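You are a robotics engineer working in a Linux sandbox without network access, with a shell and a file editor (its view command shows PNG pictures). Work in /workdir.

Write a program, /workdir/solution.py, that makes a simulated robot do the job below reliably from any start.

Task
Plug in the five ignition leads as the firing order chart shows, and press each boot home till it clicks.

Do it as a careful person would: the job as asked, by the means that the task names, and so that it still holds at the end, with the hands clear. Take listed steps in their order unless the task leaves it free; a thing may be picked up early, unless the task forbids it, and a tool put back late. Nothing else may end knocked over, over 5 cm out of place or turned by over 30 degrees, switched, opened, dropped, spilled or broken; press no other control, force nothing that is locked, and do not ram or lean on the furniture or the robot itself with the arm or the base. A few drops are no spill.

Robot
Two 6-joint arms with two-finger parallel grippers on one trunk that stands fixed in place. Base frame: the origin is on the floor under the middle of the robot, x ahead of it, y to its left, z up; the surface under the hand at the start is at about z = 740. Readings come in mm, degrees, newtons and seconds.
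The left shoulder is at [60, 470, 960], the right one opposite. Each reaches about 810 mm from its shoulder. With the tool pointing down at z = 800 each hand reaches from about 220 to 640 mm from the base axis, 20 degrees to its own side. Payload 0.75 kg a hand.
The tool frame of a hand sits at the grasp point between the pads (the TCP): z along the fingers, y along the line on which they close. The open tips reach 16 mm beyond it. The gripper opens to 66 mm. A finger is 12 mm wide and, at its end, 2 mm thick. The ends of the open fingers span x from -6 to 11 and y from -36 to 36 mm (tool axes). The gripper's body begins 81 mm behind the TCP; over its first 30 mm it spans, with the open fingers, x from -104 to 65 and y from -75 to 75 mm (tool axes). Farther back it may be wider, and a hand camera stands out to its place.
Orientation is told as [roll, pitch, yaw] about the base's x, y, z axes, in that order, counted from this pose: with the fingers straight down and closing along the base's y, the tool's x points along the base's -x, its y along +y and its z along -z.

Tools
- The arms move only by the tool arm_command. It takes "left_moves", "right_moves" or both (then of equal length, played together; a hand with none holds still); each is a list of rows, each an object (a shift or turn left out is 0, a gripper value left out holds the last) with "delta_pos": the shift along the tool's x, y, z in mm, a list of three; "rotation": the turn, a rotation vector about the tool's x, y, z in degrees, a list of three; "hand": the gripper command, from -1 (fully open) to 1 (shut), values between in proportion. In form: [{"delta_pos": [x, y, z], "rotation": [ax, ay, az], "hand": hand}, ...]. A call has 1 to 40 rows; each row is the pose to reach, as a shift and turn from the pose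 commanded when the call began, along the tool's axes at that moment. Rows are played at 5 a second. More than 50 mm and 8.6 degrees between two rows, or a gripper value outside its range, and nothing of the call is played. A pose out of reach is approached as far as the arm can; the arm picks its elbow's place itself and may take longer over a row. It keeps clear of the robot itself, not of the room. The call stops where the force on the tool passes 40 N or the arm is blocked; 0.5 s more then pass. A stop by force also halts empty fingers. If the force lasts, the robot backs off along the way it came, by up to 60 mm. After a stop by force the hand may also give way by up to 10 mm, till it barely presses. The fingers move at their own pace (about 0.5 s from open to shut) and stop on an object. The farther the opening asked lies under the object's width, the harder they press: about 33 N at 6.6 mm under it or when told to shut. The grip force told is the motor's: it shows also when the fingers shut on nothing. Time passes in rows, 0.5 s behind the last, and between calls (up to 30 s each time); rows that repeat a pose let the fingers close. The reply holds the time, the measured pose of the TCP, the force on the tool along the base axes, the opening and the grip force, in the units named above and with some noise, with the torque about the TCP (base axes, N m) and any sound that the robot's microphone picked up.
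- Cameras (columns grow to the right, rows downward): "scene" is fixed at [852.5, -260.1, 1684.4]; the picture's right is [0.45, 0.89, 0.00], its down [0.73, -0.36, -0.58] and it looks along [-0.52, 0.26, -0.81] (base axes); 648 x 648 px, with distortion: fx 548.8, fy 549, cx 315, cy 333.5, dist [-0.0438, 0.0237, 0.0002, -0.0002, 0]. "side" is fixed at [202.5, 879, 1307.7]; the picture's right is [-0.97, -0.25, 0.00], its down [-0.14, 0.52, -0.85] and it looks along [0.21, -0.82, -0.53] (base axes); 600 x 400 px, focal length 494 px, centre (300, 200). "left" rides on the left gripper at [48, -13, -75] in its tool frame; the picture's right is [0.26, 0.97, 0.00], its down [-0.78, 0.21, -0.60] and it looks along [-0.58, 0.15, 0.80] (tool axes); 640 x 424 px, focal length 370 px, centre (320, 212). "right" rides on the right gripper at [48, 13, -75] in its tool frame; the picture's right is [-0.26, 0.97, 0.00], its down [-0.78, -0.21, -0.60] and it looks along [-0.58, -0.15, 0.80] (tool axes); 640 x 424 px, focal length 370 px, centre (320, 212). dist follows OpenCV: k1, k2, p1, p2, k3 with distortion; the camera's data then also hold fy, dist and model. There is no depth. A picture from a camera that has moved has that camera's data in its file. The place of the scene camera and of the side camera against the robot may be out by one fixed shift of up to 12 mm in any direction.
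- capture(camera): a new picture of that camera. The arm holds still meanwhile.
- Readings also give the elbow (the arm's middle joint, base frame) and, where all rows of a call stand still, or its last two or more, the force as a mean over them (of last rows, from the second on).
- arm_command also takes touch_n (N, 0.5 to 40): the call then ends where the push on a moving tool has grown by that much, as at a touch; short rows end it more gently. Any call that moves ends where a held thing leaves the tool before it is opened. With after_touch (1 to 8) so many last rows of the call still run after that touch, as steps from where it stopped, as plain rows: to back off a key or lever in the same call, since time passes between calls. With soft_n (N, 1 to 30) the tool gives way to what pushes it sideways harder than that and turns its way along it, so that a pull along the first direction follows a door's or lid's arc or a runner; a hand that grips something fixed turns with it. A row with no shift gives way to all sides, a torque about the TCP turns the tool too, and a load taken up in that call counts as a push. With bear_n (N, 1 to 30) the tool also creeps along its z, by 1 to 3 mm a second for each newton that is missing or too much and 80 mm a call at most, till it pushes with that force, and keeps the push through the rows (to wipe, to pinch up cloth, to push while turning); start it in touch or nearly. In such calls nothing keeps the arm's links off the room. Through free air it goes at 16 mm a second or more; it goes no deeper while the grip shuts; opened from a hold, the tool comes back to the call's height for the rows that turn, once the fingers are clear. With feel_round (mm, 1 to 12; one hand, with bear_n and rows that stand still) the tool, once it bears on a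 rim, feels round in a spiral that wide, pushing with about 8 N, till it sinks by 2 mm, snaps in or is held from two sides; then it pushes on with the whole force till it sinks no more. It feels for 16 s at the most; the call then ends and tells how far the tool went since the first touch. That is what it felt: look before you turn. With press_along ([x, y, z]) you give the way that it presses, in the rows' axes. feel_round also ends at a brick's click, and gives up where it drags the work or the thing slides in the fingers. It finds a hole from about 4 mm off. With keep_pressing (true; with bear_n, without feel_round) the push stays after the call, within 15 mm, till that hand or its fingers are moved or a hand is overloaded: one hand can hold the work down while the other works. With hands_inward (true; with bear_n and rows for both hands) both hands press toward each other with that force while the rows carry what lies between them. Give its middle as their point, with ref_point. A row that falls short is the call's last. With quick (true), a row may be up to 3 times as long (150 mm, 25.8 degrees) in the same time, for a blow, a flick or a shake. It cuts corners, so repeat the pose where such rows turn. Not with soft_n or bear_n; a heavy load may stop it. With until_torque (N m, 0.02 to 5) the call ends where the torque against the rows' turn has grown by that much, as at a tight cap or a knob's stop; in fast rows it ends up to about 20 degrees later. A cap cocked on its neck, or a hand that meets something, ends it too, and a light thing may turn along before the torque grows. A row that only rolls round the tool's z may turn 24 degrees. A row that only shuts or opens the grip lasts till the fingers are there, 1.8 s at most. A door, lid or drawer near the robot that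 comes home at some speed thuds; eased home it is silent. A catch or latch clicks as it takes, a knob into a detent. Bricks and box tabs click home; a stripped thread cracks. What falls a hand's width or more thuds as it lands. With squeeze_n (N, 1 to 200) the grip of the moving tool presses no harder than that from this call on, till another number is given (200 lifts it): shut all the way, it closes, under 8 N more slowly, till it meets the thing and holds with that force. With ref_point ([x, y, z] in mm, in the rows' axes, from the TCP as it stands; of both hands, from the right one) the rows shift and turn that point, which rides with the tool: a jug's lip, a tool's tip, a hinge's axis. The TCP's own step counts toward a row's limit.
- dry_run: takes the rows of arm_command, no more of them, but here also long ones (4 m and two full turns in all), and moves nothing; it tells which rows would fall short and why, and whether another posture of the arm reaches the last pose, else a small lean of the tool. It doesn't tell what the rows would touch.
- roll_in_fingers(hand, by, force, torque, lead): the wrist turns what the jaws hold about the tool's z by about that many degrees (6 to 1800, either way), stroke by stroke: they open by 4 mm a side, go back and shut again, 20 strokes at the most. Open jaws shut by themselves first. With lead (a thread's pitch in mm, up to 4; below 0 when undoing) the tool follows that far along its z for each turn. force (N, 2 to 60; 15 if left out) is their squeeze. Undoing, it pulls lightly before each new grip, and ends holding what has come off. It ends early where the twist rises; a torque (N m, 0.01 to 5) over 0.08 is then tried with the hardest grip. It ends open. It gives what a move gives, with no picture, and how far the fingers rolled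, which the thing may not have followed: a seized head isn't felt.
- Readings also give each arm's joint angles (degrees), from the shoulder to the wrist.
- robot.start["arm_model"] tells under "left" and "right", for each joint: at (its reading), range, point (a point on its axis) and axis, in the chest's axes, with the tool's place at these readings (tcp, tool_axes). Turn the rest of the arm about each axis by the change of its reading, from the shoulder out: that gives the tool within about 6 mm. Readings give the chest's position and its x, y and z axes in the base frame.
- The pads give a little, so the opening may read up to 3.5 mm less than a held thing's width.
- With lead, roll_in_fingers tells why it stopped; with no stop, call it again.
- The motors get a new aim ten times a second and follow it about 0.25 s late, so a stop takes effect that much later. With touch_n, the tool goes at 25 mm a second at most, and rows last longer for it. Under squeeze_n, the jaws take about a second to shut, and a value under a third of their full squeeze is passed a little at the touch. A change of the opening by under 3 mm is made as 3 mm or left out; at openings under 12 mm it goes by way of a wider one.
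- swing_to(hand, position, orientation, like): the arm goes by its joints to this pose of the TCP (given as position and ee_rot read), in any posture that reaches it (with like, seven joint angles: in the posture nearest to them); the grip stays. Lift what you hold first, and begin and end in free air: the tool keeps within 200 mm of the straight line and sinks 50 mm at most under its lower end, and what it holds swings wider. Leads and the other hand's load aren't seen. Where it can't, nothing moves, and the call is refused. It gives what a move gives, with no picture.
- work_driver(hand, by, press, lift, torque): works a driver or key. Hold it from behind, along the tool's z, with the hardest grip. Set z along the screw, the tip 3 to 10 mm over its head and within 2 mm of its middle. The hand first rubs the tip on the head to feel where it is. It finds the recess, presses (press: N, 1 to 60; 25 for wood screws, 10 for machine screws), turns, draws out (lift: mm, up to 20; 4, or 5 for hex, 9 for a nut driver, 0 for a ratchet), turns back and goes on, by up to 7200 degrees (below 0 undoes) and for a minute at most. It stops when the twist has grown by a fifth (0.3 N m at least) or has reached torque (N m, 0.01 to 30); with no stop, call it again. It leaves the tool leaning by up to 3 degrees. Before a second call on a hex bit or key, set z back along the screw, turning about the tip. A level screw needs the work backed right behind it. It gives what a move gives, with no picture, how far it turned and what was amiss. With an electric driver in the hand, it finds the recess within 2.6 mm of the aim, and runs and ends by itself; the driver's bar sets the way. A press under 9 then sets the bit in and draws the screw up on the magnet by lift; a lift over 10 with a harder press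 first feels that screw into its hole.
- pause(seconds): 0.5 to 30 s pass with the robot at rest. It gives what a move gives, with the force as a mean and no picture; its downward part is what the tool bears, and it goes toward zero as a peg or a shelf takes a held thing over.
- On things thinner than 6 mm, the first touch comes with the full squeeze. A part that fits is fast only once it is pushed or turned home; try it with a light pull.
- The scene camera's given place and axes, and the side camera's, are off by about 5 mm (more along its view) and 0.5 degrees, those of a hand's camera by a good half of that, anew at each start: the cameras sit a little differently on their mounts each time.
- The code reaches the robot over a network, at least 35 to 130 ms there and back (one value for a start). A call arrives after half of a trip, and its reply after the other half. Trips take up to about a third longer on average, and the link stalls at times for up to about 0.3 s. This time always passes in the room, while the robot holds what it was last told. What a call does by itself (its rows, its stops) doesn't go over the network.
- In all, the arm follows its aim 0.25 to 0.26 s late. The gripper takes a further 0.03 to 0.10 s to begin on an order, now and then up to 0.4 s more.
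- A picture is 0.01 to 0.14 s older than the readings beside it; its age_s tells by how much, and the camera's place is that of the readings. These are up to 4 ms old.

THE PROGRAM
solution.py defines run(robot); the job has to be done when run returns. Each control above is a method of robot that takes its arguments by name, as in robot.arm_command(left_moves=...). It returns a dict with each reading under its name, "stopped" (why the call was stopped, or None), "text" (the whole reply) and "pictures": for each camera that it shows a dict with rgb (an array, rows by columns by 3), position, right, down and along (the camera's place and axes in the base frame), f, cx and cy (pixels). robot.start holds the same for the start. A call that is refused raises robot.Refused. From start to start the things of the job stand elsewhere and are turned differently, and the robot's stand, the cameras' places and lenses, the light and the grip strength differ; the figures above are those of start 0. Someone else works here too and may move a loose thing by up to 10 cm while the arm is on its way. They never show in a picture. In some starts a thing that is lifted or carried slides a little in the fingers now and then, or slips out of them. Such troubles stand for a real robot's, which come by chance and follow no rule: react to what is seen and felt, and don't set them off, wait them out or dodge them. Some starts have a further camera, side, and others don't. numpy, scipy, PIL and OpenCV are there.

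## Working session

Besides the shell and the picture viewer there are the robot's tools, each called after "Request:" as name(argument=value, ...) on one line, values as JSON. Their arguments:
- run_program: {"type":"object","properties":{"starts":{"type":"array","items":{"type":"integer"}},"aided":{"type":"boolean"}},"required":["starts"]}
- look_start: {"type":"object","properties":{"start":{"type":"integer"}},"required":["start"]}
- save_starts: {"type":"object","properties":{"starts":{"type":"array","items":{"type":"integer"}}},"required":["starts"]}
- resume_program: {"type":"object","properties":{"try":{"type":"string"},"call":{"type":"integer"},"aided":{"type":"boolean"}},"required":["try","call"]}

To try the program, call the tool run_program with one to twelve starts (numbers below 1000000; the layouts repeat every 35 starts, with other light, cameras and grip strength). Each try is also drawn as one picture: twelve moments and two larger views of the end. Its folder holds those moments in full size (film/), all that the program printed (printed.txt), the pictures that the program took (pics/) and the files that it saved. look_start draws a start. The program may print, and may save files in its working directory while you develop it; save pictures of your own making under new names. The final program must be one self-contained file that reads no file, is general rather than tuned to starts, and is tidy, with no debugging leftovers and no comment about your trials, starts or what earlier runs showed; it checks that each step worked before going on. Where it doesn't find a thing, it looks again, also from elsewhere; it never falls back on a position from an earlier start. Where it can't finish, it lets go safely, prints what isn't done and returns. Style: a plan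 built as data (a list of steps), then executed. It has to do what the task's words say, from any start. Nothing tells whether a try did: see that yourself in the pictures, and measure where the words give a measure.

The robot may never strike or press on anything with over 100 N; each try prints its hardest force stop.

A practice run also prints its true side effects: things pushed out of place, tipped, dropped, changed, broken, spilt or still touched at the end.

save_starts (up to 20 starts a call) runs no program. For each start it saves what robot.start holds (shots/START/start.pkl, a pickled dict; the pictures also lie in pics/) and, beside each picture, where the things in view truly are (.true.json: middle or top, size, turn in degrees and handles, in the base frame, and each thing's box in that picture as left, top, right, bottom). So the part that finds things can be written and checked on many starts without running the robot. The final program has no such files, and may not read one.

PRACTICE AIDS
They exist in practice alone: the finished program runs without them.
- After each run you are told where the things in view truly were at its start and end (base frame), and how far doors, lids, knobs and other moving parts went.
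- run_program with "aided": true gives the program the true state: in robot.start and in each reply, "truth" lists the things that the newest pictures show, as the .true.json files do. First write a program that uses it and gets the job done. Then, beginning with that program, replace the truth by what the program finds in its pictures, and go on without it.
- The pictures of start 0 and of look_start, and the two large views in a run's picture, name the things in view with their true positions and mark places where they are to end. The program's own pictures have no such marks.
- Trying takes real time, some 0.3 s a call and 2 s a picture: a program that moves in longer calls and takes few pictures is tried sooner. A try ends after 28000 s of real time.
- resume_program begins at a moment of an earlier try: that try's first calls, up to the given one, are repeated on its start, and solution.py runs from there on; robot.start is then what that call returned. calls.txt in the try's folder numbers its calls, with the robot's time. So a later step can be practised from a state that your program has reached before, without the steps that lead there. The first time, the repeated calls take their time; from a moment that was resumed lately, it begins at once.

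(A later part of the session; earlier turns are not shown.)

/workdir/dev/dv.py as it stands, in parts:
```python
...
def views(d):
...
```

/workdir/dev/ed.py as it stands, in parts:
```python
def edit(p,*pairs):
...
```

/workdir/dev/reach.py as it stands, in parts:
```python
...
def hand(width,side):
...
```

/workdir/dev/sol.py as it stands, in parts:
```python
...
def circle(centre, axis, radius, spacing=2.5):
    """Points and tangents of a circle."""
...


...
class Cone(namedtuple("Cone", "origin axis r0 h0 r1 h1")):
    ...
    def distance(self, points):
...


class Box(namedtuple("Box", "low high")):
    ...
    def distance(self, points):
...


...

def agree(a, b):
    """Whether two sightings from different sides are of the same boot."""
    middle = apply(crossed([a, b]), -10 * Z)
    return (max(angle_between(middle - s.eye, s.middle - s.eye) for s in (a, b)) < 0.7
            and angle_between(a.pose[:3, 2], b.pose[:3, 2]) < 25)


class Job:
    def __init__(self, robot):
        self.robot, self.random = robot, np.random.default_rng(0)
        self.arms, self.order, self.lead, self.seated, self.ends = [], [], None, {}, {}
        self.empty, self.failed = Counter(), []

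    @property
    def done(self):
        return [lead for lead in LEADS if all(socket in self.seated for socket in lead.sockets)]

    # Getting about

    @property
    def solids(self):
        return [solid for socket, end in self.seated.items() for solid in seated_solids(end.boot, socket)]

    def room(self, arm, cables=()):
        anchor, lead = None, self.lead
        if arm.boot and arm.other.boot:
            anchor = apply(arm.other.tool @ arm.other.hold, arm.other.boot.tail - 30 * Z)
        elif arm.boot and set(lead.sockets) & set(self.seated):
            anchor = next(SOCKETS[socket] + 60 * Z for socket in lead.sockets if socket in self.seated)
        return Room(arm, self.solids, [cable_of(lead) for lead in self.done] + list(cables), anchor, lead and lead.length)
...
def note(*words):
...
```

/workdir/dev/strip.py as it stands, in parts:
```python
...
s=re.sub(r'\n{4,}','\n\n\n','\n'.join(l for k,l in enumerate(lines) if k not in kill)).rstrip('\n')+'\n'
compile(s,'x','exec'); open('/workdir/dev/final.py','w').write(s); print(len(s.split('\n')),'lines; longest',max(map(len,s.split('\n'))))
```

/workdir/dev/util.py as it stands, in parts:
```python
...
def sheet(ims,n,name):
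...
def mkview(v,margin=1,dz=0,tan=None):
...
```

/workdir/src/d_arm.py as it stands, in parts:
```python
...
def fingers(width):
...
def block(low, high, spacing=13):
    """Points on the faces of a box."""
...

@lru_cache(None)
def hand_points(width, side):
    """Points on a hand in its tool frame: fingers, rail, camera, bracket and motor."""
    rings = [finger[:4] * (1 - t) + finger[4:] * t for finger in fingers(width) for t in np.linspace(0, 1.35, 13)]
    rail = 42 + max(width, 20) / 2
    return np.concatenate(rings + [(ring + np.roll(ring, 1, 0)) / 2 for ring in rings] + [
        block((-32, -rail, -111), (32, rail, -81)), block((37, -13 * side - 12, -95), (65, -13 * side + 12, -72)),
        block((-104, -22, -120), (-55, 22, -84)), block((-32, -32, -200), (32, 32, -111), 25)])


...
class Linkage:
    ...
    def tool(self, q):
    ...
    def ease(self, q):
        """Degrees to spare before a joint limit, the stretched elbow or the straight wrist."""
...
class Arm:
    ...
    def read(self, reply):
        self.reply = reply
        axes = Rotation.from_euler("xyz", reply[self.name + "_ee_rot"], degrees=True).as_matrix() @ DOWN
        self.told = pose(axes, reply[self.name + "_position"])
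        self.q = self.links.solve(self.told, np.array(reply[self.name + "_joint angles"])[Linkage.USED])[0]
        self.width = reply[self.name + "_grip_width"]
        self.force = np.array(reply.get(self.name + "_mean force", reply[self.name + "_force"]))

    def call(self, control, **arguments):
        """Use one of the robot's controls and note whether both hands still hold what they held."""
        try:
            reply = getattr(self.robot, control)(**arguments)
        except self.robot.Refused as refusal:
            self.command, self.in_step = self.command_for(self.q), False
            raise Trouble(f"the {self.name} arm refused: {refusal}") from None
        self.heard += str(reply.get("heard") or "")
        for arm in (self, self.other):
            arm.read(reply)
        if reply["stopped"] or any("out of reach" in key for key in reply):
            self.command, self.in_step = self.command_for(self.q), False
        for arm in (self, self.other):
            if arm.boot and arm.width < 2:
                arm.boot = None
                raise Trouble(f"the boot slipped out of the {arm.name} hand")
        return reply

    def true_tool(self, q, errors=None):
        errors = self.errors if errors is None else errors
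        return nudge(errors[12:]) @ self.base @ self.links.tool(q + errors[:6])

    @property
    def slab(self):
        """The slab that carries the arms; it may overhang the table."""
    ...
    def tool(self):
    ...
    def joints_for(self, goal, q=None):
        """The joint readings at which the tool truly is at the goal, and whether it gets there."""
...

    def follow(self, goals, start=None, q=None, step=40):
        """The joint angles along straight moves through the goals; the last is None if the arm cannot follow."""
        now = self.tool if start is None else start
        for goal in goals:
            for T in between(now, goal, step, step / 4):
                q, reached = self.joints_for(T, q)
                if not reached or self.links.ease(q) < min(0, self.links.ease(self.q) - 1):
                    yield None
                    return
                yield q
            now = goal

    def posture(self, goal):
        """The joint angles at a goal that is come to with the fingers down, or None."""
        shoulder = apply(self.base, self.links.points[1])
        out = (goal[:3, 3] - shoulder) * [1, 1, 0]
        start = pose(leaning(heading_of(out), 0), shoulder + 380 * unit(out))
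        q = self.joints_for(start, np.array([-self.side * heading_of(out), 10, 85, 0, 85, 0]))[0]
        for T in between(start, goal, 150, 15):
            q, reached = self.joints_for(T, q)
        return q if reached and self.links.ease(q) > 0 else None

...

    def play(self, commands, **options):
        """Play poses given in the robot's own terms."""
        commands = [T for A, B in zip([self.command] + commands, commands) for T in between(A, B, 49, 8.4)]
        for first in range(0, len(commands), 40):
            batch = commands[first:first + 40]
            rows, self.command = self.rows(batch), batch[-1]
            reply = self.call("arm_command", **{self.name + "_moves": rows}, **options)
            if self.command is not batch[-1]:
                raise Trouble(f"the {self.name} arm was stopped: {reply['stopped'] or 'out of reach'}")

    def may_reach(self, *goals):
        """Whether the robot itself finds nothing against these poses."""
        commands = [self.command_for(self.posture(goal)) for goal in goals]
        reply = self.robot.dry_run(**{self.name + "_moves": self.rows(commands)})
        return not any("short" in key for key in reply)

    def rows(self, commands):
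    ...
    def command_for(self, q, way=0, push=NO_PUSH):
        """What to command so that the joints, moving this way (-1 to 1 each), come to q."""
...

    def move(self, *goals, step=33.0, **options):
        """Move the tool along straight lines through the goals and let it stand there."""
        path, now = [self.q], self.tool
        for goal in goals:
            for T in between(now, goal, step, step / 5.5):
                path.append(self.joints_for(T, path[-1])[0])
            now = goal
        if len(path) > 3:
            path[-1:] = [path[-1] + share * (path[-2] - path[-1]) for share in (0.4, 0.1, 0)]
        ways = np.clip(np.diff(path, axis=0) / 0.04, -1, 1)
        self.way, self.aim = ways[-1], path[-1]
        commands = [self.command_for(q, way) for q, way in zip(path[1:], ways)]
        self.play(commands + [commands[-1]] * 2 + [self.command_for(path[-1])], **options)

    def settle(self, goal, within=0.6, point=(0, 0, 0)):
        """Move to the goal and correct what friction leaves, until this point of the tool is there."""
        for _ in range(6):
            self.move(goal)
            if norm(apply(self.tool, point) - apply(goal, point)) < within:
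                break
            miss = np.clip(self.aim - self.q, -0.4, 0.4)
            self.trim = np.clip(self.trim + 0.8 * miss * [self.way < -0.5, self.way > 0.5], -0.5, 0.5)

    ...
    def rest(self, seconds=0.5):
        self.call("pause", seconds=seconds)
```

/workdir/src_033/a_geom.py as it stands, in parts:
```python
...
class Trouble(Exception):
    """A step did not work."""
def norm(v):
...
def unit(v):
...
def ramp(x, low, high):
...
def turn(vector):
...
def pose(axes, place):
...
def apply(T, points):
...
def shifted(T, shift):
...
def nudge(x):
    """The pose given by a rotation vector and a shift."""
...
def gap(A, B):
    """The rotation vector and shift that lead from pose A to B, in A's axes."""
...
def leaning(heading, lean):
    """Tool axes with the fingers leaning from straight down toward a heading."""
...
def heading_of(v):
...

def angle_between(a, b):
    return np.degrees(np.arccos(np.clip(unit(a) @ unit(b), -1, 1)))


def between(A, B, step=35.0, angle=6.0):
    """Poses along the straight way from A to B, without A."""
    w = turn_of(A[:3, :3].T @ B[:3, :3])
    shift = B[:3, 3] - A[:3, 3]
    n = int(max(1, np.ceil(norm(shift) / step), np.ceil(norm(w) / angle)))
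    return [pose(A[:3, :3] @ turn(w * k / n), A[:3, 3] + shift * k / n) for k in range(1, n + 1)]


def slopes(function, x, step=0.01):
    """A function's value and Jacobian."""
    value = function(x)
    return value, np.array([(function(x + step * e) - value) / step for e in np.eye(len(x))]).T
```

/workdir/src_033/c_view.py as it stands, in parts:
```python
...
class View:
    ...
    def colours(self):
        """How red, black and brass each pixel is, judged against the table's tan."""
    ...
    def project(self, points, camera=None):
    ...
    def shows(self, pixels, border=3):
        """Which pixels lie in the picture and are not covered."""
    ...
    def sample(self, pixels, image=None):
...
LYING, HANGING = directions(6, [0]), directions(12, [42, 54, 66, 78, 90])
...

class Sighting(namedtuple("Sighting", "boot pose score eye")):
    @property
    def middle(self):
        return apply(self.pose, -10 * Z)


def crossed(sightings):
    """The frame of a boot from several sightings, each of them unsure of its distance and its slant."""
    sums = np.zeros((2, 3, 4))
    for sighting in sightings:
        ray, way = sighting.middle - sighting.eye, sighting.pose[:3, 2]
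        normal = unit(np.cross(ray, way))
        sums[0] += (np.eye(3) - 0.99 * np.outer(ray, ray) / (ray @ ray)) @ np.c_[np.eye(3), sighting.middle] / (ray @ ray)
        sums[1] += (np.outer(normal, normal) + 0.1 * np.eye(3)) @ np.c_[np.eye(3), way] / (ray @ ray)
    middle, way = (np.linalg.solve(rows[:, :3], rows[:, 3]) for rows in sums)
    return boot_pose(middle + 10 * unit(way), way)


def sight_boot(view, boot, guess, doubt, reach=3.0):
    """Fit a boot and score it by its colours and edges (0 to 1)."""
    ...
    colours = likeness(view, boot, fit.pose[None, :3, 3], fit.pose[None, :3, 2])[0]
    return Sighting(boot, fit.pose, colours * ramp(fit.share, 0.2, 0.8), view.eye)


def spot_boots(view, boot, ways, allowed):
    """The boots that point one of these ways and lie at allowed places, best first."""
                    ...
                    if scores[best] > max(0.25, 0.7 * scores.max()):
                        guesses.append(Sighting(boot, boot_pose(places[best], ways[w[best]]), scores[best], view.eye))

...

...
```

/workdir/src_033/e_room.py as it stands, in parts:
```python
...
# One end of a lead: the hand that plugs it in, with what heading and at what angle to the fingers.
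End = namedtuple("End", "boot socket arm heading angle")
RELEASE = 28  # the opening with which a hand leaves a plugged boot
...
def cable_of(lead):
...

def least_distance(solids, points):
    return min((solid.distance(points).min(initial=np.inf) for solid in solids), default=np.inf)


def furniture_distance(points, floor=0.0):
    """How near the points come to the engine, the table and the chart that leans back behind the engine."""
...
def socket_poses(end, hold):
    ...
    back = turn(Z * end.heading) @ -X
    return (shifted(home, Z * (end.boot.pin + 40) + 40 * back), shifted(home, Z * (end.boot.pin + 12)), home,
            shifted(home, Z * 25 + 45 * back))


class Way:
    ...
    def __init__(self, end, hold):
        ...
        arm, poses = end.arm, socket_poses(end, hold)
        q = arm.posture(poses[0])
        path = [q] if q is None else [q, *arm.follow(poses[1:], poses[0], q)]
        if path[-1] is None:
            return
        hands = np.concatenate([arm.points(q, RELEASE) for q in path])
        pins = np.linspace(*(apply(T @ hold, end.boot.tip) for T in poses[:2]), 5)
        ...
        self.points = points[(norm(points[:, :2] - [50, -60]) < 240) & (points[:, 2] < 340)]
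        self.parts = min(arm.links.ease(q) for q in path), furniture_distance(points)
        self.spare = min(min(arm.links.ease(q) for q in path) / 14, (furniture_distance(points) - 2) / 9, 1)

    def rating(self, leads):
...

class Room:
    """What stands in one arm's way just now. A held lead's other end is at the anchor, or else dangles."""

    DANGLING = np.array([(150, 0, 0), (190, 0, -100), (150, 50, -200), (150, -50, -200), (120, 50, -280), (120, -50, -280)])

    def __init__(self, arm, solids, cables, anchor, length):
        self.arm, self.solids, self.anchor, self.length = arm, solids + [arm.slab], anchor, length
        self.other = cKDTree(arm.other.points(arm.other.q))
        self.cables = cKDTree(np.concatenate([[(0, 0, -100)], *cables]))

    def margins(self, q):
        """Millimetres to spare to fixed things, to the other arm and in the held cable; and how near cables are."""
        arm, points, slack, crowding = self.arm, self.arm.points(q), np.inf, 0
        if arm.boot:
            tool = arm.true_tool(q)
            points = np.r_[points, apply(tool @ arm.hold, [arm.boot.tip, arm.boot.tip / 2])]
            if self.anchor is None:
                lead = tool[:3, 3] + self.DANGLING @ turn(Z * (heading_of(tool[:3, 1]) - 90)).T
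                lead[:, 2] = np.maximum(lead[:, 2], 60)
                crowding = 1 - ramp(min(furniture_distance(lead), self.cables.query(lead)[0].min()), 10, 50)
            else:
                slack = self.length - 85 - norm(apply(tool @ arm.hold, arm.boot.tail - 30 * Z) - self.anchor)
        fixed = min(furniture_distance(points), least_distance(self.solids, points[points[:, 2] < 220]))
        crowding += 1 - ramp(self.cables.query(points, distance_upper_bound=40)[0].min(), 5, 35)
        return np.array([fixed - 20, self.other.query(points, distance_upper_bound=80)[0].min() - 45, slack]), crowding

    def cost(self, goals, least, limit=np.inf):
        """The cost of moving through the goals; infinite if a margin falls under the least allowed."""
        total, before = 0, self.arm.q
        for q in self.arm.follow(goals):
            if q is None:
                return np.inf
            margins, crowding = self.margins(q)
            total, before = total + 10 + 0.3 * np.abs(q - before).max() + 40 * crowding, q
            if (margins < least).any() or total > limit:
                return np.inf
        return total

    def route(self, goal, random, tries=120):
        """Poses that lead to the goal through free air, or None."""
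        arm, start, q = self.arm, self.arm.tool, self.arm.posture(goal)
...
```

```bash
cd /workdir/dev; cat > /tmp/e4.py <<'E'
import sys; sys.path.insert(0,'/workdir/dev')
from ed import edit
edit('a_geom.py',
(('def between(','def slopes('),'''def blend(A, B, share):
    """The pose this share of the straight way from A to B."""
    return A @ nudge(share * gap(A, B))


def sweep(stations, step, angle):
    """The steps along straight ways from station to station; each of them holds one pose for every arm."""
    for starts, goals in zip(stations, stations[1:]):
        gaps = np.array([gap(A, B) for A, B in zip(starts, goals)])
        count = int(np.ceil(max(norm(gaps[:, :3]).max() / angle, norm(gaps[:, 3:]).max() / step, 1)))
        for k in range(1, count + 1):
            yield [A @ nudge(x * k / count) for A, x in zip(starts, gaps)]


'''))
edit('d_arm.py',
(('    def call(self','    def true_tool'),'''    def call(self, control, **arguments):
        """Use one of the robot's controls and note whether both hands still hold what they held."""
        arms, trouble = (self, self.other), None
        try:
            reply = getattr(self.robot, control)(**arguments)
            self.heard += str(reply.get("heard") or "")
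            for arm in arms:
                arm.read(reply)
            if reply["stopped"] or any("out of reach" in key for key in reply):
                trouble = f"the {self.name} arm was stopped: {reply['stopped'] or 'out of reach'}"
        except self.robot.Refused as refusal:
            trouble = f"the {self.name} arm refused: {refusal}"
        for arm in arms:
            if trouble and (arm is self or arm.name + "_moves" in arguments):
                arm.command, arm.in_step = arm.command_for(arm.q), False
        for arm in arms:
            if arm.boot and arm.width < 2:
                arm.boot, trouble = None, f"the boot slipped out of the {arm.name} hand"
        if trouble:
            raise Trouble(trouble)

'''),
(('    def follow(self','    def posture('),'''    def follow(self, poses, q):
        """The least ease and the joint angles along straight moves through the poses; -1 if the arm cannot follow."""
        path = [] if q is None else [q]
        for T, in sweep([[T] for T in poses], 40, 10):
            q, reached = self.joints_for(T, q) if path else (None, False)
            if not reached:
                return -1, []
            path.append(q)
        return min(self.links.ease(q) for q in path), path

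'''),
("        for T in between(start, goal, 150, 15):","        for T, in sweep([[start], [goal]], 150, 15):"),
(('    def play(self','    def may_reach('),''),
(('    def move(self','    def settle('),'''    def commands_along(self, poses):
        """The commands that lead through these poses and come to rest at the last."""
        path = [self.q]
        for T in poses:
            path.append(self.joints_for(T, path[-1])[0])
        if len(path) > 3:
            path[-1:] = [path[-1] + share * (path[-2] - path[-1]) for share in (0.4, 0.1, 0)]
        ways = np.clip(np.diff(path, axis=0) / 0.04, -1, 1)
        self.way, self.aim = ways[-1], path[-1]
        commands = [self.command_for(q, way) for q, way in zip(path[1:], ways)]
        return commands + [commands[-1]] * 2 + [self.command_for(path[-1])]

    def play(self, commands):
        play([self], [[T] for T in commands])

    def move(self, *goals, **options):
        move([self], [[T] for T in goals], **options)

'''),
('''        self.call("pause", seconds=seconds)
''','''        self.call("pause", seconds=seconds)


def play(arms, commands, **options):
    """Play poses that are given in the robot's own terms, one for each arm at a time."""
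    commands = list(sweep([[arm.command for arm in arms], *commands], 49, 8.4))
    for first in range(0, len(commands), 40):
        moves = {}
        for arm, batch in zip(arms, zip(*commands[first:first + 40])):
            moves[arm.name + "_moves"], arm.command = arm.rows(batch), batch[-1]
        arms[0].call("arm_command", **moves, **options)


def move(arms, stations, **options):
    """Move the tools along straight lines through the stations and let them stand at the last."""
    paths = zip(*sweep([[arm.tool for arm in arms], *stations], 33, 6))
    play(arms, zip(*(arm.commands_along(path) for arm, path in zip(arms, paths))), **options)
'''),
('''@lru_cache(None)
def hand_points''','''MOTOR = Box((-104, -22, -120), (-55, 22, -84))


@lru_cache(None)
def hand_points'''),
("block((-104, -22, -120), (-55, 22, -84))","block(*MOTOR)"),
("        self.reply = reply\n",""),
)
edit('e_room.py',
('''End = namedtuple("End", "boot socket arm heading angle")''','''# A hand that holds its boot askew may have to stop short and take it anew.
End = namedtuple("End", "boot socket arm heading angle stop_short", defaults=[0])'''),
('''def least_distance(''','''@lru_cache(None)
def arch_of(lead):
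    """Points that fill the arch of a plugged lead."""
    return np.concatenate([np.linspace(point, [*point[:2], 110], 8) for point in cable_of(lead)])


def least_distance('''),
('''shifted(home, Z * (end.boot.pin + 12)), home,
            shifted(home, Z * 25 + 45 * back))''','''shifted(home, Z * (end.boot.pin + 10)),
            shifted(home, Z * end.stop_short), shifted(home, Z * (25 + end.stop_short) + 45 * back))'''),
('''        q = arm.posture(poses[0])
        path = [q] if q is None else [q, *arm.follow(poses[1:], poses[0], q)]
        if path[-1] is None:
            return
''','''        ease, path = arm.follow(poses, arm.posture(poses[0]))
        if ease < 0:
            return
'''),
('''        self.parts = min(arm.links.ease(q) for q in path), furniture_distance(points)
        self.spare = min(min(arm.links.ease(q) for q in path) / 14, (furniture_distance(points) - 2) / 9, 1)
''','''        self.parts = ease, furniture_distance(points)
        self.spare = min(ease / 14, (furniture_distance(points) - 2) / 9, arm.slab.distance(hands).min() / 20 - 1, 1)
'''),
)
s=open('/workdir/src/e_room.py').read()
s=s[:s.index('class Room:')]+'''class Room:
    """What stands in the way of one or both arms. A held lead ends in the other hand, at the anchor, or dangles."""

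    DANGLING = np.array([(150, 0, 0), (190, 0, -100), (150, 50, -200), (150, -50, -200), (120, 50, -280), (120, -50, -280)])

    def __init__(self, arms, solids, cables, anchor, length):
        self.arms, self.solids, self.anchor, self.length = arms, solids + [arms[0].slab], anchor, length
        self.still = cKDTree(arms[0].other.points(arms[0].other.q))
        self.cables = cKDTree(np.concatenate([[(0, 0, -100)], *cables]))

    def holders(self, qs):
        """The arms that hold a boot, each with its tool's pose."""
        moving = dict(zip(self.arms, qs))
        return [(arm, arm.true_tool(moving.get(arm, arm.q))) for arm in (self.arms[0], self.arms[0].other) if arm.boot]

    def span(self, qs):
        """The slack in a lead that is fast at both ends, and where each hand has the far end (0 is straight ahead)."""
        holders = self.holders(qs)
        ends = [apply(tool @ arm.hold, arm.boot.tail - 30 * Z) for arm, tool in holders]
        ends += [] if self.anchor is None else [self.anchor]
        if len(ends) < 2:
            return 1000, np.zeros(1)
        bearings = [heading_of(far - near) - facing(tool) for (_, tool), near, far in zip(holders, ends, ends[::-1])]
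        return self.length - 85 - norm(ends[0] - ends[1]), wrapped(np.array(bearings))

    def margins(self, qs):
        """Millimetres to spare: from each arm to fixed things and to cables, between the arms, in the held lead."""
        margins, bodies, slack = [], [], self.span(qs)[0]
        for arm, q in zip(self.arms, qs):
            points = arm.points(q)
            if arm.boot:
                points = np.r_[points, apply(arm.true_tool(q) @ arm.hold, [arm.boot.tip, arm.boot.tip / 2])]
            margins += [min(furniture_distance(points), least_distance(self.solids, points[points[:, 2] < 220])) - 20,
                        min(self.cables.query(points, distance_upper_bound=70)[0].min(), 70) - 35]
            bodies.append(points)
        other = self.still if len(bodies) == 1 else cKDTree(bodies[1])
        return np.array(margins + [min(other.query(bodies[0], distance_upper_bound=80)[0].min(), 80) - 45, slack])

    def crowding(self, qs, margins):
        """How likely a cable is brushed, snagged or strained."""
        cables, holders = margins[1:-2:2], self.holders(qs)
        total = (4 - ramp(cables, -30, 30) - 3 * ramp(cables, -35, -20)).sum() + 1 - ramp(margins[-1], -10, 40)
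        if len(holders) == 1 and self.anchor is None and self.arms[0].boot:
            lead = holders[0][1][:3, 3] + self.DANGLING @ turn(Z * facing(holders[0][1])).T
            lead[:, 2] = np.maximum(lead[:, 2], 60)
            total += 2 - 2 * ramp(min(furniture_distance(lead), self.cables.query(lead)[0].min()), 10, 50)
        return total

    def cost(self, stations, least, limit):
        """The cost of moving through the stations; infinite if a margin is too small or the lead winds round a hand."""
        total, qs = 0, [arm.q for arm in self.arms]
        eases, bearings = [min(arm.links.ease(arm.q) - 1, 0) for arm in self.arms], self.span(qs)[1]
        widest = np.maximum(np.abs(bearings) + 5, 145)
        for poses in sweep(stations, 40, 10):
            before, (qs, reached) = qs, zip(*(arm.joints_for(T, q) for arm, T, q in zip(self.arms, poses, qs)))
            if not all(reached) or any(arm.links.ease(q) < ease for arm, q, ease in zip(self.arms, qs, eases)):
                return np.inf
            margins, bearings = self.margins(qs), bearings + wrapped(self.span(qs)[1] - bearings)
            total += 10 + 0.3 * np.abs(np.subtract(qs, before)).max() + 40 * self.crowding(qs, margins)
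            if (margins < least(poses)).any() or (np.abs(bearings) > widest).any() or total > limit:
                return np.inf
        return total

    @staticmethod
    def via(start, goal, share, spread, random):
        """A random pose on the way from start to goal; at either end it lies back along the fingers."""
        if share in (0, 1):
            back = (start, goal)[share] @ nudge([0, 0, 0, 0, 0, -random.uniform(0, 130)])
            return shifted(back, Z * random.uniform(0, 90))
        T = blend(start, goal, share)
        if random.random() < 0.5:
            T = pose(leaning(facing(T) + random.normal(0, 15 * spread), random.uniform(0, 45)), T[:3, 3])
        return shifted(T, random.normal(0, 50 * spread, 3) + Z * random.uniform(0, 160))

    def route(self, goals, random, tries):
        """Stations that lead to the goals through free air, or None."""
        starts, qs = [arm.tool for arm in self.arms], [arm.posture(goal) for arm, goal in zip(self.arms, goals)]
        if any(q is None for q in qs):
            return None
        ends = (starts, self.margins([arm.q for arm in self.arms])), (goals, self.margins(qs))
        if (ends[1][1] < [-18, -35] * len(qs) + [-20, -25]).any():
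            return None

        def least(poses):
            """Margins may be short at either end of the way, but have to grow with the distance from it."""
            bounds = [margins + rate * np.r_[np.repeat([norm((A - B)[:3, 3]) for A, B in zip(poses, end)], 2), 0, 0]
                      for end, margins in ends]
            return np.minimum(np.min(bounds, axis=0) - 4, 0)

        best, lowest, found = None, np.inf, 0
        for k in range(tries):
            rate, shares = 0.2 - 0.2 * ramp(k, 0.4 * tries, 0.8 * tries), self.VIAS[k % len(self.VIAS)] if k else ()
            vias = [[self.via(A, B, share, min(k / 30, 1.5), random) for A, B in zip(starts, goals)] for share in shares]
            cost = self.cost([starts, *vias, goals], least, lowest)
            if cost < lowest:
                best, lowest, found = [*vias, goals], cost, found or k + 1
            if best and (k > found + 25 * len(qs) or lowest < 16 * len([*sweep([starts, goals], 40, 10)])):
                break
        note("route", [arm.name for arm in self.arms], found, k, lowest) if found > 15 or not best and tries > 50 else None
        return best
'''
s=s.replace('''    DANGLING = np''','''    VIAS = ((0.1, 0.9), (0.5,), (0, 1), (0, 0.5, 1), (0, 0.5), (0.5, 1), (0,), (1,))
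    DANGLING = np''').replace('''        note("route", [arm.name for arm in self.arms], found, k, lowest) if found > 15 or not best and tries > 50 else None
''','''        note("route", [arm.name for arm in self.arms], found, k, lowest)
''')
open('/workdir/src/e_room.py','w').write(s)
edit('a_geom.py',('''def angle_between(''','''def facing(tool):
    """The heading of a hand."""
    return heading_of(np.cross(tool[:3, 1], Z))


def wrapped(angles):
    return (angles + 180) % 360 - 180


def angle_between('''))
edit('c_view.py',
('''class Sighting(namedtuple("Sighting", "boot pose score eye")):
''','''class Sighting(namedtuple("Sighting", "boot pose score view")):
'''),
("sighting.middle - sighting.eye, sighting","sighting.middle - sighting.view.eye, sighting"),
("ramp(fit.share, 0.2, 0.8), view.eye)","ramp(fit.share, 0.2, 0.8), view)"),
("scores[best], view.eye))","scores[best], view))"),
('''def sight_boot(''','''def agree(a, b):
    """Whether two sightings from different sides are of the same boot."""
    middle = apply(crossed([a, b]), -10 * Z)
    return (max(angle_between(middle - s.view.eye, s.middle - s.view.eye) for s in (a, b)) < 0.7
            and angle_between(a.pose[:3, 2], b.pose[:3, 2]) < 25)


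def trace_cable(sightings):
    """Points along the first stretch of a boot's cable, followed in the pictures that show the boot."""
    boot, frame = sightings[0].boot, crossed(sightings)
    grid = np.moveaxis(np.mgrid[-100:101:2.5, -100:101:2.5, 0:1][..., 0], 0, -1)
    bending = -(norm(grid[35:46, 35:46]) / 12) ** 2
    total, layers = -norm(grid), []
    for length in range(10, 190, 10):
        points, likely = apply(frame, grid + boot.tail - length * Z), 1
        for view in (sighting.view for sighting in sightings):
            across = 7 * unit(np.cross(frame[:3, 2], frame[:3, 3] - view.eye))
            left, middle, right = (view.sample(view.project(points + side * across), view.colours[boot.colour])
                                   for side in (-1, 0, 1))
            likely = likely * np.where(view.shows(view.project(points)), ramp(middle - (left + right) / 2, -0.1, 0.7), 0.4)
        total = ndimage.grey_dilation(total, structure=bending) + likely
        layers.append((points.reshape(-1, 3), total.ravel()))
    cable = [layers[-1][0][layers[-1][1].argmax()]]
    for points, total in layers[-2::-1]:
        cable.append(points[(total - (norm(points - cable[-1]) / 12) ** 2).argmax()])
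    return np.array(cable[::-1])


def sight_boot('''))
E
python3 /tmp/e4.py; sh build.sh; cat > t17.py <<'E'
import sys,re; from dv import *; from util import *
ims=[]
for a in sys.argv[1:]:
    run,i,j,b=a.split(','); V=views('/workdir/runs/'+run); boot=eval(b); S=[]
    for k in (int(i),int(j)):
        w=mkview(V[k],5,tan=V[k][8]); w.tan=V[k][8]
        S.append(spot_boots(w,boot,HANGING,lambda p:(np.abs(p[:,0]+120)<70)&(np.abs(p[:,2]-135)<60))[0])
    c=trace_cable(S); fr=crossed(S); print(a,agree(*S),fmt(np.round(c[[5,9,13,17]]-apply(fr,[boot.tail-l*Z for l in (60,100,140,180)]))))
    for s in S:
        im=s.view.rgb.copy()
        for u in s.view.project(c): cv2.circle(im,tuple(np.round(u).astype(int)),3,(0,255,255),1)
        ims.append(cv2.resize(im[:,160:480],None,fx=.7,fy=.7,interpolation=cv2.INTER_AREA))
sheet(ims,6,'a')
E
grep -h -A3 'black lead join' ../runs/034_start54/log.txt ../runs/034_start41/log.txt | grep -o '^v[0-9]*@[0-9]* hang' | tr '\n' ' '; grep -h 'hang offset' ../runs/034_start{45,54,41,42}/log.txt | tr -s ' ' | cut -c13- | sed 's/\.[0-9]*//g' | tr '\n' ' '
```

```text
v60@375 hang v61@377 hang v55@327 hang v56@329 hang [ 94 53 -218] [ 85 55 -221] [ 111 -37 -315] [ 80 65 -220] [ 193 -0 -177] [ 129 60 -169] [ 105 -46 -319 ] [ 87 59 -211] [ 110 -40 -309 ] [ 90 -54 -198] [ 194 -0 -171] [ 112 -39 -311 ] [ 96 59 -224] [ 66 63 -206] [ 91 63 -216] [ 194 4 -164] [ 85 67 -234] [ 112 26 -334] [ 90 54 -217] [ 92 58 -217] [ 89 64 -217] [ 197 -2 -169] [ 56 86 -249] [ 112 -29 -301] 
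```

```bash
cd /workdir; ls; ls dev; ls dev/src; wc -l dev/src/*; cat dev/build.sh; cat dev/ed.py
```

```text
dev
pics
runs
shots
solution.py
src
src_030
src_033
start0
v
__pycache__
ba0.py
bases.pk
bfit0.py
bfit1.py
bfit2.py
build.sh
comp.py
comp2.py
devsol.py
dv.py
ed.py
edge0.py
eng.pkl
ex.py
final.py
fr.py
kin0.py
kin1.py
lag.py
lib.py
reach.py
reach2.py
reach3.py
rec.py
res0.pkl
res1.pkl
sc0.py
sol.py
sol030.py
state0.pk
strip.py
sv.py
t1.py
t10.py
t11.py
t12.py
t13.py
t14.py
t15.py
t16.py
t17.py
t2.py
t3.py
t4.py
t5.py
t6.py
t7.py
t8.py
t9.py
tri0.py
util.py
cd /workdir; cat src/*.py > dev/sol.py
def edit(p,*pairs):
    p='/workdir/src/'+p; s=open(p).read()
    for a,b in pairs:
        if isinstance(a,tuple): a=s[s.index(a[0]):s.index(a[1],s.index(a[0]))]
        assert s.count(a)==1,(p,a,s.count(a)); s=s.replace(a,b)
    open(p,'w').write(s)ls: cannot access 'dev/src': No such file or directory
wc: 'dev/src/*': No such file or directory
```

```bash
cd /workdir/dev; cat src/f_job.py
```

```text
cat: src/f_job.py: No such file or directory
```

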